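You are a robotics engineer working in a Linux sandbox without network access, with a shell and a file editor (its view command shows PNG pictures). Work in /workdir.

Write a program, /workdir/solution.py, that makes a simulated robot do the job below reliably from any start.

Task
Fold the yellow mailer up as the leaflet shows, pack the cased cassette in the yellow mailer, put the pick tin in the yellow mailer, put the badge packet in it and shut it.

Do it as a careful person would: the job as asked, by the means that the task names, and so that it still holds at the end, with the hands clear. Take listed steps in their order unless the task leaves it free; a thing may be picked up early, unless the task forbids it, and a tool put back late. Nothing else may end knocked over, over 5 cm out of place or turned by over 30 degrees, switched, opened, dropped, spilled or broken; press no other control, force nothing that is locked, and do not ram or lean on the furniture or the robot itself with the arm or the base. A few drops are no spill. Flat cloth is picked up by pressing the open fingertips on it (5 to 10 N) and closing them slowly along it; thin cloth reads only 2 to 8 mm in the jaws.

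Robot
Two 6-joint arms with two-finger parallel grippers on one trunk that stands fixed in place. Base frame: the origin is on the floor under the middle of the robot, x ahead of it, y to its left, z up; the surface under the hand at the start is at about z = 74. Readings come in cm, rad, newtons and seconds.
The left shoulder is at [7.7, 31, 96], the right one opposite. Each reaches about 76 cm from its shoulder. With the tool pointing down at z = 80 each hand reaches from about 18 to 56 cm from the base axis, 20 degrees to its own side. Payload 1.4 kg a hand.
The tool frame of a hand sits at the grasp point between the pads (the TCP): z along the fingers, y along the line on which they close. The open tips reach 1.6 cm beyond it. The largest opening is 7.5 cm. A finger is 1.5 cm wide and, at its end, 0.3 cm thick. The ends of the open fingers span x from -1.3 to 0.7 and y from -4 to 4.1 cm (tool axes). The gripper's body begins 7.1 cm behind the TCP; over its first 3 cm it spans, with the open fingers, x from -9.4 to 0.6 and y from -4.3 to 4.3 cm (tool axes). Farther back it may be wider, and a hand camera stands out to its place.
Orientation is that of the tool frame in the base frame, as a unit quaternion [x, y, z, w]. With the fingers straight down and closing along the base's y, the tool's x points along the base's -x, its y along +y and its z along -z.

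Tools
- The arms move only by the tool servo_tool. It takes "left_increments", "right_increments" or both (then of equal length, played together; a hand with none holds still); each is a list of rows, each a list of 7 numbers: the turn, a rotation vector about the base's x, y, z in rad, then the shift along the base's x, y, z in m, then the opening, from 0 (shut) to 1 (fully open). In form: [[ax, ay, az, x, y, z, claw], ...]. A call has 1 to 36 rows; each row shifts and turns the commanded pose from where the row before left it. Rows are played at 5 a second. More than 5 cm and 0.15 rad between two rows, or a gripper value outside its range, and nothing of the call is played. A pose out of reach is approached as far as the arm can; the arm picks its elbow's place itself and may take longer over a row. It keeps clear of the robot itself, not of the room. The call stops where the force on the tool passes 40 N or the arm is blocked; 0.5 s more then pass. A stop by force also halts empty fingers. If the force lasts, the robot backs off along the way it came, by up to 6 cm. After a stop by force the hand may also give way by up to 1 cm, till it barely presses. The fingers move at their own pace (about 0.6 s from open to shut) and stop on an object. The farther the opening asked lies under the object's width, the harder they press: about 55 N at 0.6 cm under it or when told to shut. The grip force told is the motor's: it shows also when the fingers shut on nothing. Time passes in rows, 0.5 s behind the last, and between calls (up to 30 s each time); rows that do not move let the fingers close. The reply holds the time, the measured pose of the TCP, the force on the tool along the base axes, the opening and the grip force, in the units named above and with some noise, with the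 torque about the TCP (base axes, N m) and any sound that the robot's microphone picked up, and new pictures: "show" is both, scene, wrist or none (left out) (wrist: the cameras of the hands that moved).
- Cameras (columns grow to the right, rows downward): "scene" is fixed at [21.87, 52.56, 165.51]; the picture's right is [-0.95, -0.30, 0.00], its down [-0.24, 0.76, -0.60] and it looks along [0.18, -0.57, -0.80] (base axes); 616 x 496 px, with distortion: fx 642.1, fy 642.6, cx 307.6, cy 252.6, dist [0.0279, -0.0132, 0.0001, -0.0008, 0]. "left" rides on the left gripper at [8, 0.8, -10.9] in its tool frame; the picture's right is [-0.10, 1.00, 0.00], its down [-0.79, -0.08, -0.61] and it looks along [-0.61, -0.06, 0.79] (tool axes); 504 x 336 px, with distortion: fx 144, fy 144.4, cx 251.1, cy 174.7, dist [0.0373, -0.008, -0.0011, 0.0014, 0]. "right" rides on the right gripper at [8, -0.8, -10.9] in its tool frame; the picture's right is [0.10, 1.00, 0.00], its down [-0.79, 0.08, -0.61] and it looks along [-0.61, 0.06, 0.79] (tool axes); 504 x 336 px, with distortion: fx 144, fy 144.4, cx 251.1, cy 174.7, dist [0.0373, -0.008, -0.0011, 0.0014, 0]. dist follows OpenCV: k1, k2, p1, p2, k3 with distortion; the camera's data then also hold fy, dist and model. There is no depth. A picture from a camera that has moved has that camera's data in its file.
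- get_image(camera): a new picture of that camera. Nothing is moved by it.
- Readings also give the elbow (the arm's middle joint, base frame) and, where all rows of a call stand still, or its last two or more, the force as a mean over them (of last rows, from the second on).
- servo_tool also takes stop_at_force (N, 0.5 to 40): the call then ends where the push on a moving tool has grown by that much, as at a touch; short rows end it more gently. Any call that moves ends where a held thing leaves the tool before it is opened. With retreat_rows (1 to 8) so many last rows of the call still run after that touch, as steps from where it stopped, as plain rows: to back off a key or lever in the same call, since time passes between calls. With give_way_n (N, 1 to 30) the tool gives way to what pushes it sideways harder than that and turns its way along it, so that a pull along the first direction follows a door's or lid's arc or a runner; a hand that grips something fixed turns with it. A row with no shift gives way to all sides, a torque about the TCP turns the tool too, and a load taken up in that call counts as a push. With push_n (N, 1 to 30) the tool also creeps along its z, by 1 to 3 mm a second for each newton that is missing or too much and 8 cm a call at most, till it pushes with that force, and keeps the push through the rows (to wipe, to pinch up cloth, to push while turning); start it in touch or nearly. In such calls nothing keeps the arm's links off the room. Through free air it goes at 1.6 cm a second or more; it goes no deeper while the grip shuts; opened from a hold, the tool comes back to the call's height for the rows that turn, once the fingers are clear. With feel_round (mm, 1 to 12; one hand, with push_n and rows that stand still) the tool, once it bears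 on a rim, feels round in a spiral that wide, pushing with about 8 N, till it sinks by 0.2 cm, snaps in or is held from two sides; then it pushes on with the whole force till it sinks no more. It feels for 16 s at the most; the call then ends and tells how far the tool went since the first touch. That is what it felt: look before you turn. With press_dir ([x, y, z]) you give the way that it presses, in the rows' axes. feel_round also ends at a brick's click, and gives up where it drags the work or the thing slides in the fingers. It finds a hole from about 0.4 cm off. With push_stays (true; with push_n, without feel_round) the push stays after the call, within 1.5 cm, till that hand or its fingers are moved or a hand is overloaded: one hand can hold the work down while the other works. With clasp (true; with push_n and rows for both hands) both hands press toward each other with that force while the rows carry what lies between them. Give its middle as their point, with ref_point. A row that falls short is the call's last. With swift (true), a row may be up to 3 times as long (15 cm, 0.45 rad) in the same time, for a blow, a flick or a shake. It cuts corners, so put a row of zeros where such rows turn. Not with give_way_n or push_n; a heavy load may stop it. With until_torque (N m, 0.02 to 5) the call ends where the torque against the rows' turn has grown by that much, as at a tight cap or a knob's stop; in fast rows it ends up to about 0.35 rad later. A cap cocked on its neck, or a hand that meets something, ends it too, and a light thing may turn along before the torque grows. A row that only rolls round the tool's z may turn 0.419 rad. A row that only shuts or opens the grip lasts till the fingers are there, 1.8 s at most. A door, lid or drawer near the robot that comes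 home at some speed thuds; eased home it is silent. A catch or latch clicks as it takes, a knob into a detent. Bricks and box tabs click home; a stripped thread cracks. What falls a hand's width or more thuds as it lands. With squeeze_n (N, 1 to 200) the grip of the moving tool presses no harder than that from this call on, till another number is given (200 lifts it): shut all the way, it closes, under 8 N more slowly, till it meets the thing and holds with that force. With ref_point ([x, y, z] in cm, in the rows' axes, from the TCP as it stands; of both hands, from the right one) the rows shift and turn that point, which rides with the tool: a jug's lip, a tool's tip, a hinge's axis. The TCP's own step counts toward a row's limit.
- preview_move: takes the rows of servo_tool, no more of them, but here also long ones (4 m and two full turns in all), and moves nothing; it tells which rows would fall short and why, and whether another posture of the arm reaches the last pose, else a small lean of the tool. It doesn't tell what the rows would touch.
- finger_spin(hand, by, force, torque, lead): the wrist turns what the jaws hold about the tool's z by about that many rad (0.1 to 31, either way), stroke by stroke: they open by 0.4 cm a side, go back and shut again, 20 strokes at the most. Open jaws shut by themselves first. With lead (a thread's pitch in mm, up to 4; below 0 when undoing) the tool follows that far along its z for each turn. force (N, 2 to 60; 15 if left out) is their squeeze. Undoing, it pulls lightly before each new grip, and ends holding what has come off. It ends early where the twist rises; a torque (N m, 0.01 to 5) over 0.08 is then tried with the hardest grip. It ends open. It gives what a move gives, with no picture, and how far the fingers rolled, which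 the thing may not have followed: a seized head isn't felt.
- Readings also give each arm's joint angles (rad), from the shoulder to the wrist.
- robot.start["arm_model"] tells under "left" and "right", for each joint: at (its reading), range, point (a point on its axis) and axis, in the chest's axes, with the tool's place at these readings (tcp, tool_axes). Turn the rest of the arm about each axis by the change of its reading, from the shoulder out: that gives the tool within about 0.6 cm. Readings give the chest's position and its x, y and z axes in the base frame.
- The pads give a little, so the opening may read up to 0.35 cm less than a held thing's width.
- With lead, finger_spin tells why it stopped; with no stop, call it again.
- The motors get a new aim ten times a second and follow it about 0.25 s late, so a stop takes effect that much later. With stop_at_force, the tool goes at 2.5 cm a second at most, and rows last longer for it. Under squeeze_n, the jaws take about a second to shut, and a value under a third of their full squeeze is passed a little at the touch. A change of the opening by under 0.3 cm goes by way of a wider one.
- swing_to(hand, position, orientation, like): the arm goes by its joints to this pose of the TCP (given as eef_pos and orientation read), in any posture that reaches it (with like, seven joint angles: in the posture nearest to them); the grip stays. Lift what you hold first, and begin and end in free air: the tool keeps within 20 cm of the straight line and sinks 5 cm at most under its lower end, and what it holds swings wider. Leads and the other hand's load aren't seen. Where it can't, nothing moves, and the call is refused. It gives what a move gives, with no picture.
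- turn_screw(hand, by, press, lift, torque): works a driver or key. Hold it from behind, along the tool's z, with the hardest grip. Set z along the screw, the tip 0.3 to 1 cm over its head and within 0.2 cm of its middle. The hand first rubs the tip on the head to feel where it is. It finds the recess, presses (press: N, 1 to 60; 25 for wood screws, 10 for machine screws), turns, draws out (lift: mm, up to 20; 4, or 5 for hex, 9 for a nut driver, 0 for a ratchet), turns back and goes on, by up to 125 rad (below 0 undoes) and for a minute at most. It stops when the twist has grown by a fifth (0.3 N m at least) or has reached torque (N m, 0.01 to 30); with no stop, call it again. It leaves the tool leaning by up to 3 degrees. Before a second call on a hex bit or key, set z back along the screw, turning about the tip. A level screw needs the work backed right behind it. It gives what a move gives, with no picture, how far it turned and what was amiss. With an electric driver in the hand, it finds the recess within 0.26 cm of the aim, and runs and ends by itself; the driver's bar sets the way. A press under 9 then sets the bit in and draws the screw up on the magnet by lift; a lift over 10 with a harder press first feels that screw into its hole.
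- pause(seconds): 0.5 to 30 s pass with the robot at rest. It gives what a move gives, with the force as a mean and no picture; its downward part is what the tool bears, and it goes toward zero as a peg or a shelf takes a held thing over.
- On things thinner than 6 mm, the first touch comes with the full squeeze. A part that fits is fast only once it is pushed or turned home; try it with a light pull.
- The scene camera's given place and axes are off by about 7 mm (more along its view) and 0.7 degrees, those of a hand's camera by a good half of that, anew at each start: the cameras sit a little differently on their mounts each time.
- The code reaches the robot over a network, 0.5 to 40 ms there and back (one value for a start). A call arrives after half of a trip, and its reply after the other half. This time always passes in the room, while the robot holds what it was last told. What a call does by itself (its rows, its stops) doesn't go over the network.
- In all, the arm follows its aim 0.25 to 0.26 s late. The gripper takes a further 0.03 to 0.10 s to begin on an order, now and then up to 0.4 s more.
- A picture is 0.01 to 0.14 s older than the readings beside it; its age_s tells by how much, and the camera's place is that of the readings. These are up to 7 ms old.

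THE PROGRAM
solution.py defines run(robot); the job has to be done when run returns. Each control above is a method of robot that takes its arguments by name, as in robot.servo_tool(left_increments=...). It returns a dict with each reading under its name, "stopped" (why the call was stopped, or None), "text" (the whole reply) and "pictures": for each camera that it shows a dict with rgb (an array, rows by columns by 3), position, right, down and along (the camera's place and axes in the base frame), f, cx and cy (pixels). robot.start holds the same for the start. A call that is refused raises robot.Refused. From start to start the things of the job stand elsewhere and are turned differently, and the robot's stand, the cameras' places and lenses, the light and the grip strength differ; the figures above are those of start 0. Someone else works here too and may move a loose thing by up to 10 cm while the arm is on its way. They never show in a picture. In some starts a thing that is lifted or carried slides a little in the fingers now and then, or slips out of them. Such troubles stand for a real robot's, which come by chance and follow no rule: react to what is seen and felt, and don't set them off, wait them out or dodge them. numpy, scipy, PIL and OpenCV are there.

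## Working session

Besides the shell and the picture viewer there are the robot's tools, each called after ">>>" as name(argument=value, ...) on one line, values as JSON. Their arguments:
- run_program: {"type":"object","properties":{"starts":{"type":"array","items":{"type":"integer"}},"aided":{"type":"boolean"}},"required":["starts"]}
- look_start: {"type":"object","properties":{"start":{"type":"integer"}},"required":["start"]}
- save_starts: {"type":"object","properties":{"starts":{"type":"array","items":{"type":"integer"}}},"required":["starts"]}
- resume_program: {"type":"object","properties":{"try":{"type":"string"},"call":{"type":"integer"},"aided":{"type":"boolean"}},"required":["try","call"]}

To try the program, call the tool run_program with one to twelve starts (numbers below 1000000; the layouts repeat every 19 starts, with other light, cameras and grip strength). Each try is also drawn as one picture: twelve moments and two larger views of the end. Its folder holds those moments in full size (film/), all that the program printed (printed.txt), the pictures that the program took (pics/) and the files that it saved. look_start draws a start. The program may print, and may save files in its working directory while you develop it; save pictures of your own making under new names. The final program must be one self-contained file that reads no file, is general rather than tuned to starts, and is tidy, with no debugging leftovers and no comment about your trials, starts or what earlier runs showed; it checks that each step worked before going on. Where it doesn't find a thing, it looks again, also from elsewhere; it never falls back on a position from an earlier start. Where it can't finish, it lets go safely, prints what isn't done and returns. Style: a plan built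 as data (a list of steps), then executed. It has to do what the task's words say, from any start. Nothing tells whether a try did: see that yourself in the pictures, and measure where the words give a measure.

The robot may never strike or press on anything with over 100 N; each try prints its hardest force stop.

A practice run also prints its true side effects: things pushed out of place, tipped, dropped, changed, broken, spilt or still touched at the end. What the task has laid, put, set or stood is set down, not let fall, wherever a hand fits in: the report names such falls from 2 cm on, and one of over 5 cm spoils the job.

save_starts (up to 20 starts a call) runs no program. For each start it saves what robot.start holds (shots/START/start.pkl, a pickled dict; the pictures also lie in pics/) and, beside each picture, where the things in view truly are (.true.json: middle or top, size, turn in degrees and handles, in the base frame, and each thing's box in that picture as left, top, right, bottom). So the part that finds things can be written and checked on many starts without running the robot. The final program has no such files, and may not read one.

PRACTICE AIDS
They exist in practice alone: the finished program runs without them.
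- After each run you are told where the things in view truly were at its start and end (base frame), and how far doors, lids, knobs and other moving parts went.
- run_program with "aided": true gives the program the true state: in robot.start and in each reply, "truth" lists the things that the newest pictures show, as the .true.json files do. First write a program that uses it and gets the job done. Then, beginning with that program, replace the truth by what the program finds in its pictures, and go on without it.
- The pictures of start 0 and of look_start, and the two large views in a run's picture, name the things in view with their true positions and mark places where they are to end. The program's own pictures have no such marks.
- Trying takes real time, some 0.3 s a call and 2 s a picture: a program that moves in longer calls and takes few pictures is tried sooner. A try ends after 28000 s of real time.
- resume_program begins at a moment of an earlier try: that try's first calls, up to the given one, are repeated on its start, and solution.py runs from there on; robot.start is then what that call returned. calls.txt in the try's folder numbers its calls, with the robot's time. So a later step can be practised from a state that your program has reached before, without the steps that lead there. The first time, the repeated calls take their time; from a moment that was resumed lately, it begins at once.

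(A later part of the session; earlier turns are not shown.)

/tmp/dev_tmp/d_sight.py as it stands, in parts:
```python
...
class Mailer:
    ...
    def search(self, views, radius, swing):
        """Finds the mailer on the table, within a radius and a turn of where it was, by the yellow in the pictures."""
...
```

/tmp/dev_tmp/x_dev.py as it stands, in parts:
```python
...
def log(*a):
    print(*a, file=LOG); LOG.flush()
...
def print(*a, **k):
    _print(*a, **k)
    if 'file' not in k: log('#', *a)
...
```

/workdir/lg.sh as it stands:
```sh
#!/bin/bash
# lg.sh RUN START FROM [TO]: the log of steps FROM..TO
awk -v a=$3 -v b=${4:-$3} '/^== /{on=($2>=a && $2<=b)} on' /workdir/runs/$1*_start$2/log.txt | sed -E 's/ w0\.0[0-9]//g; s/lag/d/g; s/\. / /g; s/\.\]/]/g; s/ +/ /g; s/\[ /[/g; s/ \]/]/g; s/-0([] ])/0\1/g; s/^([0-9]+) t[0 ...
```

```bash
cd /workdir && ./lg.sh 081 78 1 1 | cut -c1-200 | head -40; ./lg.sh 081 78 19 19 | cut -c1-220 | head -24; ./lg.sh 081 93 3 3 | cut -c1-200 | grep -B7 -A3 "# Trouble" | head -14;  ./lg.sh 081 92 3 3 | cut -c1-200 | grep -B9 "# Trouble"
```

```text
== 1 bring far things within reach call 23 t 17
24 1103>996 L[-23.4 18 15.6] d[-0.3 0.1 -0.1] F[-1 -2 -1] w2.47
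 SEARCH badge packet pics..20 0.83 [69.2 8.9 74.8 132.1] size[7 5 1.6] err[0.3 -0.7 0 -1.9]
27 1155>1108 L[-21.6 28 5.5] d[-0.2 0.3 0.2] F[-2 -13 1] w2.47
28 1155>1109 L[-23.8 20.1 1.1] d[-0.2 -0.5 0] F[1 2 -1] w2.47
29 1155>1110 L[-25.6 12.3 14.8] d[-0.1 0.2 0.6] F[1 0 -1] w2.47
 SEARCH badge packet pics..22 0.78 [69.2 8.9 74.8 133.6] size[7 5 1.6] err[0.2 -0.7 0 -0.4]
32 1156>1050 L[-26.9 -7.4 16.7] d[-0.1 -0.4 0.3] F[1 3 1] w4.03
# Not yet done: bring far things within reach.
33 1103>996 L[-24.1 18.1 15.8] d[0 0.2 -0.2] F[1 0 0] w2.54
 SEARCH badge packet pics..24 0.82 [69.2 8.9 74.8 132.1] size[7 5 1.6] err[0.2 -0.7 0 -1.9]
36 1155>1108 L[-21.8 28 5.4] d[0 0.3 0.3] F[-3 -12 0] w2.54
37 1155>1109 L[-23.8 20.1 1.1] d[-0.3 -0.5 0] F[-2 -3 0] w2.54 packet[68.3 9.9 74.8 -44 0]
38 1155>1110 L[-25.5 12.4 14.7] d[-0.1 0.1 0.7] F[1 2 -1] w2.54
 SEARCH badge packet pics..26 0.78 [68.4 9.3 74.8 -46.6] size[7 5 1.6] err[0.1 -0.6 0 -2.6]
41 1156>1050 L[-26.8 -7.5 16.7] d[-0.2 -0.3 0.3] F[0 1 1] w4.02
# Not yet done: bring far things within reach.
42 1103>996 L[-24.4 17.3 15.5] d[-0.2 0.3 0] F[-1 -3 -1] w2.49
 SEARCH badge packet pics..28 0.83 [68.6 9.3 74.8 -44.4] size[7 5 1.6] err[0.3 -0.6 0 -0.4]
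45 1155>1108 L[-22.1 27.4 5.8] d[-0.1 0.2 -0.1] F[-4 -16 1] w2.49
46 1155>1109 L[-23.8 20.7 2.7] d[-0.5 -1.8 -1.5] F[2 7 0] w2.49 packet[64.2 11.1 74.8 -44 0]
47 1155>1110 L[-25.7 11.9 15] d[-0.2 -0.1 0.4] F[1 0 -2] w2.49
 SEARCH badge packet pics..30 0.81 [64 10.7 74.8 133.7] size[7 5 1.6] err[0.2 -0.5 0 -1.3]
50 1156>1050 L[-26.8 -7.5 16.8] d[-0.2 -0.2 0.2] F[2 5 2] w4.02
# Not yet done: bring far things within reach.
51 1103>996 L[-25.3 12.8 15.4] d[-0.3 0.3 0.1] F[-1 -7 -3] w2.49
 SEARCH badge packet pics..32 0.84 [64 10.6 74.8 135.7] size[7 5 1.6] err[0.2 -0.6 0 0.7]
54 1155>1108 L[-21.8 27.9 5.7] d[-0.2 0 0] F[0 3 1] w2.49
55 1155>1109 L[-23.8 20 1.4] d[-0.3 -0.8 -0.3] F[2 8 -1] w2.51 packet[56.3 13.9 74.8 -48 0]
56 1155>1110 L[-26.9 7.3 15] d[0 -0.1 0.3] F[1 4 1] w2.51
 SEARCH badge packet pics..34 0.79 [56.2 13.4 74.8 130.7] size[7 5 1.6] err[0.2 -0.6 0 -1.3]
59 1156>1050 L[-26.8 -7.3 16.7] d[-0.2 -0.4 0.3] F[-2 -3 -1] w3.98
== 19 pack the pick tin call 476 t 632
 SEARCH pick tin pics..165 0.85 [35.2 25.5 74.8 -179.8] size[7.1 4.7 1.6] err[0.1 -0.4 0 -0.8]
479 1366>996 L[-28.4 -4.8 7.8] d[-0.1 0 -0.1] F[0 0 0] w7.46
 FIT pick tin pics..166 0.88 [35.3 25.5 74.8 179.5] size[7.1 4.7 1.6] err[0.2 -0.4 0 -1.5]
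481 1475>1375 L[-28.4 -4.8 6.7] d[-0.1 0.1 0] F[-1 -5 0] w7.46
482 1376>1388 L[-28.5 -4.7 4.9] d[0 0 -0.2] F[0 0 1] w7.46
483 1376>1388 L[-28.4 -4.6 2.9] d[-0.1 -0.1 -0.2] F[-1 1 0] w7.46
484 1376>1388 L[-28.5 -4.5 0.8] d[-0.1 -0.1 -0.1] F[0 -1 0] w7.46
485 1475>1379 L[-28.4 -4.6 0.8] d[-0.1 -0.1 0] F[-1 -1 1] w4.65 g22
486 1475>1380 L[-28.5 -5 4.4] d[-0.1 0.3 0.3] F[0 -1 -4] w4.65 g22 tin[34.7 25.9 78.4 -179 1]
487 1477 L[-18.8 -3.3 11.8] d[-0.2 0.2 0] F[-1 -1 -1] w4.65 g22 tin[36.5 16.3 85.9 -180 1]
 LOOK38 pics..169 ok 0.85/869 0.6s M[39.5 -3.1 73.8 -90.4] err[0.1 -0.5 -0.4] 
491 1481>1397 L[3.3 -1.2 11] d[-0.1 0.1 -0.2] F[-7 -6 -2] w4.65 g22 tin[38.4 -5.7 85.2 -179 1]
492 1399>1388 L[3.4 -0.5 6.9] d[-0.2 -0.6 -2.1] F[-1 -1 5] w4.66 g21 cassette[43.1 -0.7 77.8 90 97] tin[39.2 -5.7 81.1 -179 17]
493 1482 L[-28.4 -4.6 5.8] d[-0.1 0 -0.2] F[1 1 2] w4.66 g22 cassette[42.7 -0.7 77.7 90 90] tin[35.1 25.8 79.9 -179 16]
494 1409>1397 L[-28.5 -4.7 4.7] d[0 0.1 -0.1] F[1 0 2] w4.66 g22 tin[35 25.9 78.8 -179 16]
495 1399>1388 L[-28.5 -4.7 4.7] d[0 0.1 -0.1] F[1 0 2] w4.66 g21
496 1399>1388 L[-28.4 -4.5 2.7] d[-0.1 0 -0.1] F[2 2 0] w4.66 g22 tin[35.1 25.8 76.9 -179 16]
497 1399>1388 L[-28.3 -4.3 1.2] d[-0.2 -0.2 -0.6] F[1 0 4] w4.66 g21 tin[35.3 25.8 75.4 -179 10]
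498 1410>1404 L[-28.4 -4.6 0.7] d[-0.2 0.1 -0.1] F[-1 -1 1] w5.66 tin[35.2 25.8 74.8 -179 0]
499 1410>1405 L[-28.4 -4.7 4.4] d[-0.1 0.1 0.3] F[1 -1 -2] w5.66
# Trouble (pack the pick tin): the pick tin does not go down into the box.
500 2129>2117 R[21 -5.8 17.3] d[0 0 -0.1] F[-1 1 -1] w4.98
501 2129>2117 L[-28.3 -4.7 4.4] d[-0.1 0 -0.1] F[-1 0 1] w6.65
51 1445>1380 L[-16.7 -12.9 4.3] d[0 0 0.1] F[-1 0 -2] w4.71 g21 tin[20.7 12.7 78.4 17 1]
52 1409>1397 L[-33.2 19.2 4.6] d[0.1 -0.2 0.1] F[5 -11 1] w4.72 g21 tin[55.8 19.2 78.4 78 1]
53 1399>1388 L[-33.2 19.2 4.6] d[0.1 -0.3 0.1] F[0 -3 -1] w4.72 g21
54 1399>1388 L[-33.2 19.1 2.8] d[0.1 -0.1 -0.2] F[0 1 0] w4.72 g21 tin[55.6 19.3 76.7 78 1]
55 1399>1388 L[-33.1 19 1] d[0.1 -0.1 -0.3] F[-1 1 2] w4.72 g20 tin[55.5 19.2 74.9 78 1]
56 1410>1404 L[-33.1 19.1 0.9] d[0 -0.2 -0.2] F[-2 3 1] w5.72
57 1410>1405 L[-33 18.7 4.2] d[-0.1 0.2 0.5] F[5 -11 1] w5.72
# Trouble (make room for folding): the left hand cannot reach [55 20 81].
58 2129>2117 R[23.6 17.5 22.3] d[0.2 0 -0.1] F[2 -1 -1] w7.49
59 2129>2117 L[-33.1 18.9 4.4] d[0 -0.1 -0.1] F[-1 4 -1] w6.71
# Trouble while letting go: the left hand cannot reach [55 20 82].
# Not yet done: make room for folding.
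== 3 make room for folding call 23 t 16
24 1366>996 L[-35.2 -7.7 7.3] d[0.3 -0.1 0] F[0 -2 0] w7.50
 FIT pick tin pics..19 0.87 [46 17.5 74.8 145] size[7.1 4.7 1.6] err[-0.8 0.2 0 2]
26 1445>1375 L[-35.5 -7.9 6.5] d[0.2 0 -0.2] F[0 2 1] w7.50
27 1376>1388 L[-35.4 -7.8 4.6] d[0.1 -0.1 -0.3] F[0 0 0] w7.50 tin[50 12.5 74.8 140 0]
28 1376>1388 L[-35.4 -7.7 2.6] d[0.1 -0.1 -0.2] F[0 1 1] w7.50
29 1376>1388 L[-35.4 -7.7 0.6] d[0.1 -0.1 -0.3] F[1 0 1] w7.50
30 1445>1379 L[-35.3 -7.7 0.3] d[0 0 0] F[0 0 1]
# Trouble (make room for folding): the left fingers read 0.0 cm.
```

```bash
cd /workdir && cat > t52.py <<'E'
import re,glob,numpy as np
for f in sorted(glob.glob('runs/07[67]_start*/log.txt')+glob.glob('runs/081*/log.txt')):
    st=''; M=None; P={}; out=''
    for l in open(f):
        if l.startswith('=='): st=l
        m=re.search(r' M\[([^\]]*)\]',l)
        if m and 'LOOK' not in l: M=np.array(m[1].split(),float)
        for n in ('cassette','tin','packet'):
            m=re.search(r' %s\[([^\]]*)\]'%n,l)
            if m and 'SEARCH' not in l: P[n]=np.array(m[1].split(),float)
        if 'pack the' in st and re.search(r'pack:\d+>lower',l):
            n=st.split()[5]
            out+=f" {n[:3]} {P[n][0]-M[0]:.1f},{M[1]-P[n][1]:.1f}"
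            if n=='tin': out+=f" (cas {P['cassette'][0]-M[0]:.1f},{M[1]-P['cassette'][1]:.1f},{P['cassette'][4]:.0f})"
    if out: print(f[5:16],out)
E
python3 t52.py
```

```text
076_start61  cas 0.9,0.7 cas 2.9,0.7 cas 3.1,0.5 cas 3.0,0.6 tin -0.9,3.1 (cas 3.5,0.6,90) tin -0.9,2.9 (cas 3.5,0.6,90) tin -0.8,3.0 (cas 3.5,0.6,90) tin -0.8,3.0 (cas 3.5,0.6,90) pac -1.4,-3.3 pac -1.5,-3.2 pac -1.5,-3.2 pac -1.5,-3.2
076_start66  cas 1.0,-0.1 cas 2.8,-0.5 cas 3.0,-0.6 cas 3.1,-0.6 tin -0.5,3.0 (cas 3.1,-0.6,86) tin 0.5,3.1 (cas 4.6,-0.6,109) tin -0.1,2.7 (cas 4.6,-0.6,109) tin -0.2,2.7 (cas 4.6,-0.6,109) pac -0.5,-3.0 pac -0.5,-3.0 pac -0.5,-3.0 pac -0.4,-2.9
076_start68  cas 0.2,0.0 cas 0.2,0.0 cas 0.1,0.0 cas 0.3,-0.2 tin -0.9,2.4 (cas 0.3,-0.2,179) tin -1.1,2.6 (cas 0.3,-0.2,179) tin -1.1,2.6 (cas 0.3,-0.2,179) tin -1.1,2.6 (cas 0.3,-0.2,179) pac -1.2,-4.0 pac -1.2,-3.9 pac -1.3,-3.9 pac -1.2,-3.8
076_start69  cas 0.9,-0.4 cas 2.9,-0.5 cas 4.0,-1.3 cas 3.4,-0.8 tin -0.8,2.9 (cas 3.9,-0.8,90) tin -0.9,2.9 (cas 3.9,-0.8,90) tin -0.9,2.9 (cas 3.9,-0.8,90) tin -0.8,2.9 (cas 3.9,-0.8,90) pac -0.9,-3.3 pac -0.9,-3.2 pac -0.9,-3.2 pac -0.9,-3.2
076_start71  cas 1.3,0.4 cas 3.2,0.3 cas 3.3,0.2 cas 3.2,0.3
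077_start76  cas 0.1,0.5 cas 2.0,-0.9 cas 0.3,0.3 cas 2.2,-1.0 cas 0.4,0.5 cas 2.4,-0.7 cas 0.5,0.4 cas 2.0,-1.0 cas -0.3,0.1 cas -0.1,0.1 cas -0.2,0.1 cas 0.1,-0.2 tin -0.9,3.2 (cas 0.1,-0.2,2) tin -1.0,3.1 (cas 0.1,-0.2,2) tin -1.1,3.0 (cas 0.1,-0.2,2) tin -1.0,3.1 (cas 0.1,-0.2,2) pac -1.1,-3.2 pac -1.1,-3.3 pac -1.2,-3.2 pac -1.2,-3.1
077_start78  cas 1.2,0.0 cas 3.2,-0.2 cas 3.3,-0.4 cas 3.2,-0.2 tin -1.1,3.0 (cas 3.2,-0.2,85) tin -1.2,3.0 (cas 3.2,-0.2,85) tin -1.1,3.0 (cas 3.2,-0.2,85) tin -1.1,3.1 (cas 3.2,-0.2,85) pac -0.9,-3.2 pac 0.1,-3.1 pac -0.6,-3.4 pac -0.5,-3.3
077_start80  cas 1.0,0.1 cas 2.9,0.0 cas 3.0,-0.1 cas 3.0,-0.1 tin -1.0,3.1 (cas 3.0,-0.1,85) tin -1.1,3.0 (cas 3.0,-0.1,85) tin -1.0,3.1 (cas 3.0,-0.1,85) tin -1.0,3.1 (cas 3.0,-0.1,85)
077_start84  cas 0.9,0.1 cas 3.0,0.0 cas 4.0,-0.8 cas 3.6,-0.5 tin -1.0,2.9 (cas 4.1,-0.4,90) tin -1.1,2.9 (cas 4.1,-0.4,90) tin -1.0,3.0 (cas 4.1,-0.4,90) tin -1.0,3.0 (cas 4.1,-0.4,90) pac -1.1,-3.2 pac -1.0,-3.1 pac -1.0,-3.1 pac -1.1,-3.1
077_start87  cas 0.8,0.1 cas 2.9,-0.1 cas 3.9,-1.0 cas 3.6,-0.7 tin -1.1,2.9 (cas 4.0,-0.6,90) tin -1.1,2.9 (cas 4.0,-0.6,90) tin -1.1,2.9 (cas 4.0,-0.6,90) tin -1.1,2.9 (cas 4.0,-0.6,90) pac -1.0,-3.6 pac -1.0,-3.4 pac -1.0,-3.4 pac -1.0,-3.4
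077_start90  cas 1.4,0.2 cas 3.3,0.1 cas 3.5,0.0 cas 3.1,0.0 tin -1.3,2.6 (cas 3.1,0.0,86) tin -1.4,2.7 (cas 3.1,0.0,86) tin -1.3,2.8 (cas 3.1,0.0,86) tin -1.2,2.9 (cas 3.1,0.0,86) pac -1.1,-3.6 pac -0.4,-3.7 pac -0.5,-3.7 pac -0.6,-3.7
077_start92  cas 1.1,-0.1 cas 3.1,0.0 cas 3.3,-0.2 cas 3.2,-0.1 tin -0.3,2.9 (cas 3.2,-0.1,86) tin 0.4,3.2 (cas 4.7,-0.1,108) tin -0.1,2.7 (cas 4.7,-0.1,108) tin -0.1,2.7 (cas 4.7,-0.1,108) pac -0.5,-3.3 pac -0.5,-3.2 pac -0.5,-3.3 pac -0.5,-3.3
081_start76  cas 1.1,-1.5 tin -1.2,3.3 (cas 3.1,-1.8,85) pac -1.4,-3.1
081_start78  cas 0.9,-2.1 tin -1.0,3.1 (cas 2.9,-2.0,85) tin -0.9,2.9 (cas 3.3,-1.9,90) pac -1.2,-3.0
081_start80  cas 0.8,-1.4 tin -0.9,3.0 (cas 2.9,-1.6,86) pac -1.5,-3.3
081_start85  cas 1.2,-1.2 tin -1.1,2.9 (cas 3.3,-1.5,86) pac -1.0,-3.2
081_start92  cas 1.2,-1.4 tin -0.5,2.8 (cas 3.1,-1.5,86) pac -0.8,-3.5
081_start93  cas 1.2,-1.4 tin -1.6,3.0 (cas 3.4,-1.2,85) pac -1.6,-3.3
```

```bash
cd /workdir; ls; wc -l dev/*.py; cat mk.sh; cat dev/h_fold.py
```

```text
__pycache__
cal.pkl
cal0.py
cal1.py
cal2.pkl
cal2.py
cal3.py
cal4.py
d1.txt
d2.txt
dev
dr.sh
dry.py
ds.py
e1.py
e2.py
ed.py
fit0.py
kp.py
last.sh
lg.sh
mk.sh
mont.py
o1.txt
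o2.txt
off.py
pics
reach.py
rl.py
runs
shots
solution.py
st.py
start0
t1.py
t10.py
t11.py
t12.py
t13.py
t14.py
t2.py
t20.py
t21.py
t22.py
t23.py
t24.py
t25.py
t26.py
t27.py
t3.py
t30.py
t31.py
t32.py
t33.py
t4.py
t40.py
t41.py
t42.py
t43.py
t5.py
t50.py
t51.py
t52.py
t6.py
t7.py
t8.py
t9.py
tmpl.py
util.py
v
v.png
vt.py
w.sh
   181 dev/a_kin.py
   133 dev/b_move.py
    52 dev/c_model.py
   331 dev/d_sight.py
   166 dev/e_items.py
   187 dev/f_job.py
   440 dev/g_items.py
   577 dev/h_fold.py
    95 dev/i_plan.py
    30 dev/x0.py
    21 dev/x1.py
    47 dev/x10.py
    74 dev/x11.py
    25 dev/x12.py
   109 dev/x13.py
   107 dev/x14.py
   112 dev/x15.py
   204 dev/x16.py
   210 dev/x17.py
   213 dev/x17_ok.py
    22 dev/x2.py
    21 dev/x3.py
    23 dev/x4.py
    47 dev/x5.py
    38 dev/x6.py
    26 dev/x7.py
    20 dev/x8.py
    40 dev/x9.py
     1 dev/x_cal.py
   111 dev/x_common.py
   138 dev/x_dev.py
    23 dev/x_prev.py
     1 dev/x_state.py
  3825 total
#!/bin/bash
# mk.sh            : final program
# mk.sh dev [RUN STEP] [STOP]: with the recorder; RUN STEP resumes before that step
cd /workdir
cat dev/[a-i]_*.py > solution.py
if [ "$1" = dev ]; then
python3 - "$@" >> solution.py <<'P'
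import sys,pickle,glob,base64,os
a=sys.argv[2:]
print('\nSTOP=',int(os.environ.get('STOP',99)))
if a:
    f=glob.glob(f'runs/{a[0]}*/states.pkl')[0]; s=pickle.load(open(f,'rb'))[int(a[1])]
    print('STATE=',repr(base64.b64encode(pickle.dumps(s,2)).decode())); print(f.split('/')[1],'call',s['call'],file=sys.stderr)
else: print('STATE=None')
P
cat dev/x_dev.py >> solution.py
fi
python3 -m py_compile solution.py


# ---------------------------------------------------------------- steps: folding up the tray

def springs_back_to(angle):
    """Where a fold comes to rest after it has been bent this far."""
    return 0.55 * (angle - 11)


def near_place(job):
    return squared(max(35, job.room.near + 6), job.middle)


def fold_back_ear(job, side):
    """One hand holds the blank; a finger of the other works the ear's edge up, slips under it and lays it right over."""
    sign, helper, ear = SIDES[side], OTHER[side], f"{side} back ear"

    def finger(x, z, lean=62):
        return put((sign * x, 9.5, z), attitude(90, lean, 90 + sign * 90), -sign * 2.17), 3.75

    def arc(radius, angle):
        x, _, z = spot("right back ear", {"right back ear": angle}, 9 + radius, 0)
        return finger(x, z, max(52, 62 - angle / 10))

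    job.move({side: [finger(17, 12, 40)], helper: [(leaning(-sign * 8, 2, 12, 25), 4)]})
    job.hold_down(helper, -sign * 3.5, 9.5, lean=10, opening=4, depth=3.8)
    job.go(side, finger(16.5, 4))
    for _ in range(4):
        job.expect(ear, job.folds[ear], 0, 60)
        job.look()
        job.go(side, finger(16, 2), finger(15.8, -0.6), step=1)
        job.go(side, finger(12.6, -0.5), step=0.5)
        if job.folds[ear] > 9:
            break
        job.go(side, *[arc(3.6 + angle / 80, angle) for angle in range(10, 61, 10)], step=0.8)
        job.go(side, finger(16.5, 4), step=1.5)
    else:
        raise Trouble(f"the finger does not get under the {ear}")
    job.expect(ear, 90, 0, 120)
    job.go(side, *[arc(3.8, angle) for angle in (*range(10, 171, 16), 180, 190)], step=1.2)
    job.go(side, finger(6, 4, 52), finger(8, 8, 52), step=2)
    job.rise(helper, 6)
    job.move({side: [finger(16, 13, 35)], helper: [(frame((-sign * 10, -4, 7)) @ job.aim(helper), 4)]})
    job.look()


def back_ear_stands(job, side):
    return job.folds[f"{side} back ear"] > 72


def hold_flap(job):
    job.hold_down("left", -16.5, -2, lean=25, opening=JAWS, depth=1.7)


def take_back_ear(job, least_lean=0):
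    """Pinches the right back ear, the handle for the back wall; returns the tool's pose and its lean."""
    def at(lean):
        return put(spot("right back ear", job.folds, 12.5, 10.9, CARD / 2), attitude(90, lean, 90), depth=0.9)

    job.rise("right")
    lean = job.easiest("right", np.arange(least_lean, 40, 5), lambda lean: [at(lean), raised(at(lean), 7)])
    job.go("right", (raised(at(lean), 7), 3), rest=1)
    job.look()
    job.go("right", (raised(at(lean), 4), 3), (at(lean), 3), step=1.5)
    job.pinch("right", 0.1, 0.6)
    if job.folds["base"] < 5:
        return at(lean), lean
    wall = job.folds["back wall"]
    angles = np.linspace(wall - job.folds["base"], wall + 3, 5)
    job.go("right", *[(with_back_wall(job, at(lean), angle), 0) for angle in angles], step=1.5)
    job.folds["base"] = 0
    hold_flap(job)
    leave_back_ear(job)
    return take_back_ear(job, least_lean)


def leave_back_ear(job):
    job.grip("right", 3, rest=1)
    job.go("right", (raised(backed(job.aim("right"), 4), 3), 3), step=2)


def with_back_wall(job, tool, angle):
    """Where a tool that holds the back wall gets to as that is turned to an angle."""
    return placement("back wall", {"back wall": angle}) @ invert(placement("back wall", job.folds)) @ tool


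def forward_place(job, x, wall):
    """A place near this x from which the lid, raised with the back wall, stays short of what stands behind."""
    x = max(x + max(0, job.middle) / 2, job.room.near + 10.5)
    return squared(min(x, job.room.far(job.middle) - 32 + 0.27 * wall), job.middle)


def crease_back_wall(job, rest, forward):
    """Bends the back wall up so that it stays at an angle; takes the mailer forward unless that needs another go."""
    tool, lean = take_back_ear(job)
    job.rise("left")
    start = job.folds["back wall"]
    top = min(11 + (rest + 6) / 0.55, start + 62 - lean)
    end = max(start, springs_back_to(top))
    place = forward_place(job, forward, end) if forward and (end > rest + 1 or start > rest - 4) else near_place(job)
    job.expect("back wall", start, 0, 70)
    # The table's friction helps the bend when the mailer is pulled, and twists the ear out of line when it is pushed.
    pulled = place[0, 3] < job.mailer.pose[0, 3]
    job.go("right", *[(job.towards(place, share * pulled) @ with_back_wall(job, tool, start + share * (top - start)), 0)
                      for share in np.linspace(0, 1, 9)[1:]], step=1.5, rest=10)
    job.go("right", *[(job.towards(place, pulled) @ with_back_wall(job, tool, angle), 0)
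                      for angle in np.linspace(top, end + 5, 5)[1:]], step=1.5)
    job.go("right", (job.towards(place) @ with_back_wall(job, tool, end + 2), 0), step=1.5)
    job.mailer.pose, job.folds["back wall"] = place, end
    if end < 40:
        hold_flap(job)
    leave_back_ear(job)
    job.look(1.5)


def back_wall_stays(job, rest, forward):
    behind = forward and forward_place(job, forward, rest)[0, 3] - job.mailer.pose[0, 3] > 2.5
    return job.folds["back wall"] > rest - 4 and not behind


def crease_front_wall(job):
    """The left hand holds the front wall down while the right tips the rest of the blank up."""
    def thumb(z, x=-7):
        return put((x, -7.6, z), attitude(0, 20, 0)), 0

    def tipped(angle):
        return about(np.array([0, -5.9, CARD / 2]), X, angle) @ tool, 0

    tool, _ = take_back_ear(job)
    job.rise("left")
    job.go("left", thumb(12, -10), thumb(8), thumb(1.5))
    job.go("left", thumb(-1.8), step=0.7)
    top = job.easiest("right", range(72, 40, -4), lambda angle: [tipped(angle)[0]])
    job.expect("front wall", 22, 0, 50)
    job.go("right", *[tipped(angle) for angle in np.linspace(0, top, 9)[1:]], step=1.5, rest=10)
    job.go("right", *[tipped(angle) for angle in np.linspace(top, 24, 6)[1:]], step=2)
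    job.go("left", thumb(3), thumb(12, -12))
    job.go("right", *[tipped(angle) for angle in (16, 8, 0)], step=2, rest=2)
    job.look(1.5)
    hold_flap(job)
    leave_back_ear(job)


def front_wall_is_creased(job):
    return job.folds["front wall"] > 15


def stand_front_wall(job):
    """The left hand pinches the front wall's edge and bends it far over, so that it springs back to upright."""
    def hand(angle, tilt, opening, along=5.5, inward=CARD / 2, slant=45, outer=False, sink=0.0):
        axes = np.c_[np.cross(Z, heading(90 - slant)), Z, heading(90 - slant)]
        rotation = placement("front wall", {"front wall": tilt})[:3, :3] @ axes
        point = spot("front wall", {"front wall": angle}, -6, -5.9 - along, inward) - sink * Z
        return put(point, rotation, -opening / 2 * outer), opening

    def under():
        start = job.folds["front wall"]
        return hand(start, max(55, start), 4, 5.8, -0.9, outer=True)[0]

    job.move({"right": [(leaning(14, 0, 14, 20), 3)], "left": [(put((-12, -10, 13), attitude(45, 20, 45)), 4)]})
    job.go("left", (backed(under(), 5), 4), step=3, rest=1)
    job.look()
    start = job.folds["front wall"]
    job.expect("front wall", start, 0, 120)
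    job.go("left", (backed(under(), 4), 4), (under(), 4), step=1)
    first = max(60, start)
    job.go("left", hand(max(40, start), max(58, start), 2.5, inward=0, outer=True), hand(first, first, 0, sink=0.8),
           step=0.7, rest=2)
    job.check_hold("left", 0.1, 0.6)
    place = near_place(job)
    job.go("left", *[(job.towards(place, min(1, (angle - first) / (115 - first))) @ hand(angle, angle, 0, sink=0.2 + angle / 150)[0], 0)
                     for angle in np.linspace(first, 126, 8)[1:]], step=1.5)
    job.mailer.pose, job.folds["front wall"] = place, 122
    job.expect("front wall", 122, 90, 140)
    job.look(1.5)
    job.hold_down("right", 4.6, 3, lean=10, opening=1.5, depth=3.6, asides=[35])
    job.expect("front wall", 86, 30, 120)
    job.go("left", hand(140, 120, 2.4, 6.2, 0, outer=True), hand(152, 108, 3.3, 6.4, 0, 40, True),
           hand(166, 96, 3.8, 6.4, 0, 38, True), step=1)
    job.go("left", hand(180, 94, 3.8, 6.6, 0, 38, True), step=0.7)
    job.hands.wait(15)
    off = hand(80, 90, 3.8, 6.2, -0.7, 38, True)[0]
    job.go("left", *[hand(angle, 90, 3.8, 6.2, 0, 38, True) for angle in range(165, 89, -15)], (off, 3.8),
           (backed(off, 5), 3.8), step=1.5)
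    for side in SIDES:
        job.expect(f"{side} front ear", -10, -30, 20)
    job.stand_by("left")
    job.look()


def front_wall_stands(job):
    return job.folds["front wall"] > 74


def fold_front_ear(job, side):
    """One hand holds the blank; the other pinches the ear from above and turns it right round."""
    sign, ear = SIDES[side], f"{side} front ear"

    def hand(angle, turned=None, wall=None):
        folds = {**job.folds, "front wall": wall or job.folds["front wall"]}
        rotation = placement(ear, {**folds, ear: turned or angle})[:3, :3] @ np.c_[-sign * X, sign * Z, Y]
        return put(spot(ear, {**folds, ear: angle}, sign * 12.9, -10.7, CARD / 2), rotation)

    job.hold_down(OTHER[side], -sign * 16.5, 0, lean=0, opening=JAWS, depth=2.0)
    job.rise(side)
    first = max(28, job.folds[ear])
    job.go(side, (backed(hand(job.folds[ear], first), 7), 4), rest=1)
    job.look()
    start = job.folds[ear]
    job.expect(ear, 90, -20, 130)
    job.go(side, (backed(hand(start, first), 5), 4), (hand(start, first), 4), step=1.5)
    job.go(side, (hand(first), 0), step=0.7, rest=2)
    job.check_hold(side, 0.1, 0.6)
    job.go(side, *[(hand(angle), 0) for angle in np.linspace(first, 168, 13)[1:]], step=1, rest=15)
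    # An ear on a wall that leans outward would prop the side wall's top up, so the wall is left leaning inward.
    job.go(side, *[(hand(angle), 0) for angle in range(150, 89, -12)], (hand(90, wall=97), 0), step=1, rest=2)
    job.grip(side, 3, rest=1)
    job.go(side, (raised(job.aim(side), 8), 3), step=2)
    job.folds["front wall"] = 86
    job.look()


def front_ear_stands(job, side):
    return 75 < job.folds[f"{side} front ear"] < 110


def hold_back_wall_up(job):
    if job.folds["base"] < 5 and job.folds["left outer wall"] < 15:
        hold_flap(job)
    tool, _ = take_back_ear(job, np.clip(job.folds["back wall"] - 36, 0, 30))      # leaves room for the left hand
    job.rise("left", 9)
    start, place = job.folds["back wall"], near_place(job)
    job.go("right", *[(job.towards(place, share) @ with_back_wall(job, tool, start + share * (95 - start)), 0)
                      for share in np.linspace(0, 1, 7)[1:]], step=1.5, rest=5)
    job.mailer.pose = place
    job.expect("back wall", 92, 32, 104)
    job.look(2)
    if job.folds["back wall"] < 84:
        raise Trouble("the back wall did not come up")


def take_side_wall(job, side, y=2.5, z=4.0, lean=45):
    """Pinches a finished side wall; returns the tool's pose."""
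    x = SIDES[side] * 8.95
    job.go(side, (leaning(x, y - 2, 12, lean), 3.2), (leaning(x, y, z, lean), 3.2), step=2)
    job.pinch(side, 0.6, 1.4)
    return leaning(x, y, z, lean)


def wall_hand(side, x, z, lean, opening):
    """A hand at a side wall with the inner face of its outer finger at a point, leant toward the box."""
    sign = SIDES[side]
    return put((sign * x, 0.5, z), turn(Y, sign * lean) @ attitude(90, 30, 90), sign * opening / 2), opening


def lift_side_wall(job, side, held):
    """The other hand rolls the box, so that a finger gets under the long flap and stands it up."""
    sign, helper = SIDES[side], OTHER[side]

    def under(outer, bend, along):
        folds = {"right outer wall": outer, "right wall top": bend, "right inner wall": bend}
        return wall_hand(side, *spot("right inner wall", folds, 17.32 + along, 0)[::2], min(55, 38 + outer / 2.5), 0)

    rolled = about(np.array([-sign * 9.32, 0, 0]), Y, -sign * 9) @ held
    job.move({helper: [(rolled, 0)], side: [wall_hand(side, 26.5, 9, 25, 0)]}, step=2)
    job.go(side, wall_hand(side, 26, 1.3, 32, 0), wall_hand(side, 24, 1.2, 40, 0), wall_hand(side, 21.8, 1.4, 46, 0), step=1.5)
    job.move({helper: [(held, 0)], side: [under(25, 4, 3.2)]}, step=1)
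    job.go(side, *[under(angle, angle / 8, 2.8) for angle in (40, 55, 70, 85)], step=1.5)
    job.folds.update({f"{side} wall top": 6, f"{side} inner wall": 5})
    job.expect(f"{side} outer wall", 84, 0, 100)
    job.look()
    if job.folds[f"{side} outer wall"] < 65:
        raise Trouble(f"the {side} wall did not come up")


def over_wall(side, angle, radius, lean, opening, ahead=0.0):
    """A hand with a finger on the long flap as that is folded over the top of a side wall by an angle."""
    x, _, z = np.array([9.32, 0, 7.46]) + turn(Y, -angle) @ [-ahead, 0, radius]
    return wall_hand(side, x, z, lean, opening)


def catching_path(side):
    """The way of a hand onto a side wall that has been rolled before and has sprung half open."""
    return [wall_hand(side, *place, 6.4) for place in ((19, 15, 40), (14, 12, 52), (12, 9.5, 55), (7, 10, 45))]


def curling_path(side):
    return [over_wall(side, *values) for values in
            ((70, 4.1, 28, 6.4, 0.5), (95, 4.5, 14, 6.4, 0.5), (120, 5.0, 0, 5.8, 0.4), (138, 5.8, -10, 5.6, 0.3))]


def curl_side_wall(job, side, held):
    """One finger rolls the long flap inward and down while the other stays outside the wall."""
    if job.folds[f"{side} wall top"] + job.folds[f"{side} inner wall"] < 45:
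        lift_side_wall(job, side, held)
        path = [over_wall(side, *values) for values in ((10, 3.4, 55, 3), (20, 3.5, 52, 5.5), (45, 3.8, 42, 6.2, 0.4))]
    else:
        first, *path = catching_path(side)
        job.go(side, first)
    job.go(side, *path, step=1.2)
    job.go(side, *curling_path(side), step=1)
    job.folds.update({f"{side} outer wall": 90, f"{side} wall top": 95, f"{side} inner wall": 42})


def seat_side_wall(job, side):
    """Squeezes the inner wall against the outer, then presses the wall down with the palm till its tabs click home."""
    def squeezing(opening):
        x, _, z = np.array([9.5, 0, 7.6]) + turn(Y, -15) @ [-opening, 0, -4.9]
        return wall_hand(side, x, z, -15, opening)

    def astride(z, opening, back=0.0):
        return leaning(SIDES[side] * 8.9, 0.5 - back, z, 33), opening

    clicks = job.hands.clicks
    job.go(side, squeezing(4.6), squeezing(1.6), step=0.5)
    for slack in (1.0, 0.85, 1.15):
        job.grip(side, 0, rest=3)
        job.go(side, astride(3, 0), step=0.5)
        job.check_hold(side, 0.6, 1.4)
        job.grip(side, slack, rest=3)
        for depth in np.arange(1, 6.1, 0.7):
            job.go(side, astride(-depth, slack, depth / 4), step=0.5)
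            if job.hands.force(side)[2] > 25:
                break
        job.go(side, astride(2.5, slack), step=1)
        if job.hands.clicks > clicks:
            break
    else:
        job.go(side, *[*catching_path(side), *curling_path(side)][::-1], step=1.2)
        raise Trouble(f"the tabs of the {side} wall do not click home")
    job.go(side, astride(3, 2.5), step=1)
    for part in ("outer wall", "wall top", "inner wall", "front ear", "back ear"):
        job.folds[f"{side} {part}"] = 90
        job.mailer.locked.add(f"{side} {part}")


def leave_side_wall(job, side):
    """Opens the fingers and draws them out, tipped away from the other hand."""
    sign = SIDES[side]
    tipped = about(np.array([sign * 8.95, 0, 6.5]), Y, sign * 14) @ job.aim(side)
    job.grip(side, 3.2, rest=1)
    job.go(side, (tipped, 3.2), (frame((sign * 1.5, -2, 7)) @ tipped, 3.2), step=2)
    job.stand_by(side)


def roll_wall(job, side):
    """Rolls a side wall in over the ears. The first needs the back wall held up, the second is held by the first."""
    if side == "left":
        hold_back_wall_up(job)
        curl_side_wall(job, side, about(np.array([0, 5.9, CARD / 2]), X, -4) @ job.aim("right"))
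    else:
        curl_side_wall(job, side, take_side_wall(job, "left", z=4.2, lean=52))
        leave_side_wall(job, "left")
        job.look()
    seat_side_wall(job, side)
    leave_side_wall(job, side)
    if side == "left":
        leave_back_ear(job)
        job.stand_by("right")
    job.expect("back wall", 85, 30, 95)
    job.look(2)


def wall_is_rolled(job, side):
    return f"{side} inner wall" in job.mailer.locked and job.folds["back wall"] > 76


def box_is_at(job, place):
    offset = gap(job.mailer.pose, place)
    return np.hypot(*offset[:2]) < 2.5 and abs(np.degrees(offset[5])) < 6


def take_box(job):
    """Pinches the box's left wall, clear of the lid's wing."""
    job.look(1.5)
    take_side_wall(job, "left", *((2.5, 3.5) if job.folds["lid"] < 8 else (-2.2, 5)))


def slide_box(job, place):
    job.go("left", (job.towards(place) @ job.aim("left"), 0), step=1.5, rest=2)
    job.mailer.pose = place


def move_box(job, place):
    take_box(job)
    slide_box(job, place)
    leave_side_wall(job, "left")
    job.look(1.5)


def place_box(job):
    job.middle = PACKING_PLACE[1, 3]
    move_box(job, PACKING_PLACE)
    job.packing = True


def box_is_placed(job):
    return box_is_at(job, PACKING_PLACE)


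# ---------------------------------------------------------------- steps: shutting the lid

SHUTTING_PLACE = squared(41.5, -1)

# Where the hands pinch the wings, in the flat blank: at different heights, so that they pass each other.
WING_PINCH = {"right": (13.3, 20.7), "left": (-12.7, 18.4)}


def crease_tuck(job):
    """The left hand holds the box while the right pinches the tuck flap and bends it forward."""
    def hand(lid, tuck, opening, tilt=None):
        folds = {**job.folds, "lid": lid, "tuck": tuck}
        axes = np.c_[np.cross(Z, -heading(55)), Z, -heading(55)]
        rotation = placement("tuck", {**folds, "tuck": tilt or tuck})[:3, :3] @ axes
        return put(spot("tuck", folds, 4, 28.95, CARD / 2), rotation), opening

    job.packing = False
    take_box(job)
    slide_box(job, squared(39, -3))
    job.look()
    lid, tuck = job.folds["lid"], job.folds["tuck"]
    job.expect("tuck", 46, 0, 70)
    job.go("right", (backed(hand(lid, tuck, 5, tuck + 15)[0], 5.5), 5))
    job.go("right", hand(lid, tuck, 5, tuck + 12), step=1.5)
    job.go("right", hand(3, tuck + 6, 0), rest=2)
    job.check_hold("right", 0.1, 0.6)
    job.go("right", *[hand(3 - angle / 8.4, angle, 0) for angle in np.linspace(tuck + 6, 92, 7)[1:]], step=1.5)
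    job.go("right", *[hand((48 - angle) / 6, angle, 0) for angle in (80, 65, 48)], step=1.5)
    job.go("right", hand(0, 48, 4), (backed(hand(0, 48, 4)[0], 5), 4), step=2)
    job.go("right", (leaning(20, -3, 22, 30), 4))
    slide_box(job, SHUTTING_PLACE)
    leave_side_wall(job, "left")
    job.look(1.5)


def tuck_is_creased(job):
    return job.folds["tuck"] > 35


def enter_wings(job):
    """Both hands pinch the lid's wings, fold them in and start them between the walls. One then presses the lid on."""
    def hand(side, wing, lid, tilt=0):
        sign, name = SIDES[side], f"{side} lid wing"
        if side in grips:
            return placement(name, {**job.folds, "lid": lid, name: wing}) @ grips[side]
        wing = max(wing, start[name])
        fingers = -heading(90 - sign * 48)
        axes = np.c_[np.cross(sign * Z, fingers), sign * Z, fingers]
        rotation = placement(name, {**start, "lid": lid, name: max(wing, tilt)})[:3, :3] @ axes
        return put(spot(name, {**start, "lid": lid, name: wing}, *WING_PINCH[side], CARD / 2), rotation)

    def both(opening, *states, back=0, **options):
        job.move({side: [(backed(hand(side, *state), back), opening) for state in states] for side in SIDES}, **options)

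    def way_off(side, lid):
        clear = backed(hand(side, 90, lid), 3.5)
        return [hand(side, 90, lid), clear, frame((SIDES[side] * 7, 0, 2)) @ clear @ frame(rotation=turn(Y, 15))]

    def leave_wing(side):
        job.go(side, *[(pose, 2.5) for pose in way_off(side, low)], step=2)
        job.stand_by(side)

    def on_tuck(lid, tuck, off=0.2):
        return put(spot("tuck", {**start, "lid": lid, "tuck": tuck}, 2.5, 27.75, -off), attitude(90, 15, 90)), 0

    def measure_wings():
        """Measures the wings, and notes where on them the hands have got hold."""
        job.expect("lid", half, half - 14, half + 10)
        for side in SIDES:
            job.expect(f"{side} lid wing", 91, 60, 112)
        job.look()
        for side in SIDES:
            grips[side] = invert(placement(f"{side} lid wing", job.folds)) @ job.aim(side)
        return {side: job.folds[f"{side} lid wing"] for side in SIDES}

    job.look(1.5)
    if not box_is_at(job, SHUTTING_PLACE):
        move_box(job, SHUTTING_PLACE)
    start, grips = dict(job.folds), {}
    lid, half = start["lid"], max(start["lid"], 102 - start["back wall"])
    both(5, (0, lid, 18), back=5, rest=1)
    job.look()
    both(5, (0, lid, 14), step=1.5)
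    both(0, (8, lid), rest=2)
    for side in SIDES:
        job.check_hold(side, 0.1, 0.6)
    both(0, *[(wing, lid) for wing in (15, 30, 45, 60, 72, 84)], (90, (lid + half) / 2), (95, half), step=1.5, rest=2)
    wings = measure_wings()
    for _ in range(2):
        if min(wings.values()) < 89:
            for side in sorted(SIDES, key=wings.get, reverse=True):
                poses = [hand(side, wing, job.folds["lid"]) for wing in (95, 92, 90)]
                free = next((pose for pose in poses if job.hands.gets_to(side, job.mailer.pose @ pose)), job.aim(side))
                job.go(side, (free, 0), step=1, rest=2)
            wings = measure_wings()
    low = min(job.easiest(side, np.arange(120, 109, -2) - start["back wall"], lambda angle: way_off(side, angle))
              for side in SIDES)
    job.move({side: [(hand(side, min(95, wings[side] + 3), angle), 0) for angle in np.linspace(job.folds["lid"], low, 4)[1:]]
              for side in SIDES}, step=0.7, rest=2)
    job.folds["lid"] = low
    leave_wing("right")
    job.go("right", (leaning(18, -4, 24, 20), 0), on_tuck(low, start["tuck"], 4))
    job.go("right", on_tuck(low, start["tuck"] + 6), step=1)
    leave_wing("left")
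    job.go("right", *[on_tuck(angle, 44 + angle / 4) for angle in np.linspace(low, 72, 9)[1:]], step=0.8, rest=5)
    job.go("right", (raised(job.aim("right"), 9), 0), step=1.5)
    job.stand_by()
    job.expect("lid", 42, 0, 70)
    job.expect("tuck", 45, 20, 80)
    for side in SIDES:
        job.expect(f"{side} lid wing", 86, 35, 95)
    job.look(1.5)


def wings_are_in(job):
    return job.folds["lid"] > 30 and all(job.folds[f"{side} lid wing"] > 72 for side in SIDES)


def fork_pose(y, z, lean, opening=JAWS, finger=1):
    """The right hand, opening toward the lid, with the tip of its front (1) or rear (-1) finger at a place."""
    rotation = turn(X, lean) @ turn(Y, 20) @ attitude(180)
    return frame((0, y, z) - rotation @ [0.7, finger * opening / 2, 1.6], rotation)


def lift_lid(job):
    """Raises the lid by the edge of the tuck flap, till that flap can swing in over the front wall."""
    def under(lid, ahead=1.3):
        _, y, z = spot("tuck", {**job.folds, "lid": lid}, 0, 31.55)
        return fork_pose(y + ahead, z - 1.9, 42), JAWS

    lid = job.folds["lid"]
    job.go("right", (raised(under(lid, -2)[0], 10), JAWS), under(lid, -2), step=3)
    job.go("right", *[under(angle) for angle in np.linspace(lid, 36, 6)], under(36, -3), step=1)
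    job.go("right", (raised(job.aim("right"), 7), JAWS))
    job.stand_by("right")
    job.expect("lid", 45, 10, 90)
    job.expect("tuck", 45, 20, 80)
    job.look(1.5)


def shut_lid(job):
    """The left hand backs the box. The right one forks the tuck flap, steers it behind the front wall and presses."""
    def prop(x, y, z):
        return put((x, y, z), attitude(0, 54, 0)), 5.5

    def fork(y, z, lean, opening=JAWS, finger=1, step=0.6):
        pose = fork_pose(y, z, lean, opening, finger)
        job.go("right", (frame(bias) @ pose, opening), step=step)
        reached = carry(invert(job.mailer.pose) @ job.hands.pose("right") @ invert(pose), (0, y, z))
        bias[1:] = np.clip(bias + 0.7 * ((0, y, z) - reached), -2.5, 2.5)[1:]

    bias = np.zeros(3)
    job.look(1.5)
    if job.folds["lid"] + job.folds["back wall"] > 141:
        lift_lid(job)
    job.go("left", prop(-15, 9, 11), prop(-13, 11.2, 6), prop(3, 11.2, 5))
    job.go("left", prop(3, 9.2, 5), step=0.7)
    fork(-6, 21, 15, step=4)
    job.look(1.5)
    fork(-6, 15.8, 15, step=1)
    for y, z in ((-6.1, 14), (-5.5, 12.3), (-4.3, 11.2), (-4.1, 10.8)):
        fork(y, z, 18)
    for values in ((-4.1, 10.4, 22, 5.6), (-4.2, 9.4, 27, 5.3), (-4.4, 8.4, 32, 5.2), (-4.7, 8.3, 22, 5.3), (-5, 8.3, 12, 5.5)):
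        fork(*values)
    bias[1] = 0
    for values in ((0.2, 9.3, 7, 6.3), (-0.2, 8.8, 2), (-0.6, 8, 0), (-0.6, 6.8, 0)):
        fork(*values, finger=-1)
    job.expect("lid", 95, 10, 100)
    job.expect("tuck", 84, 30, 100)
    job.go("right", (raised(job.aim("right"), 10), JAWS), step=1)
    job.go("left", prop(3, 11.2, 5), prop(-14, 11.2, 7))
    job.stand_by()
    job.look(1.5)


def lid_is_shut(job):
    return job.folds["lid"] + job.folds["back wall"] > 172
```

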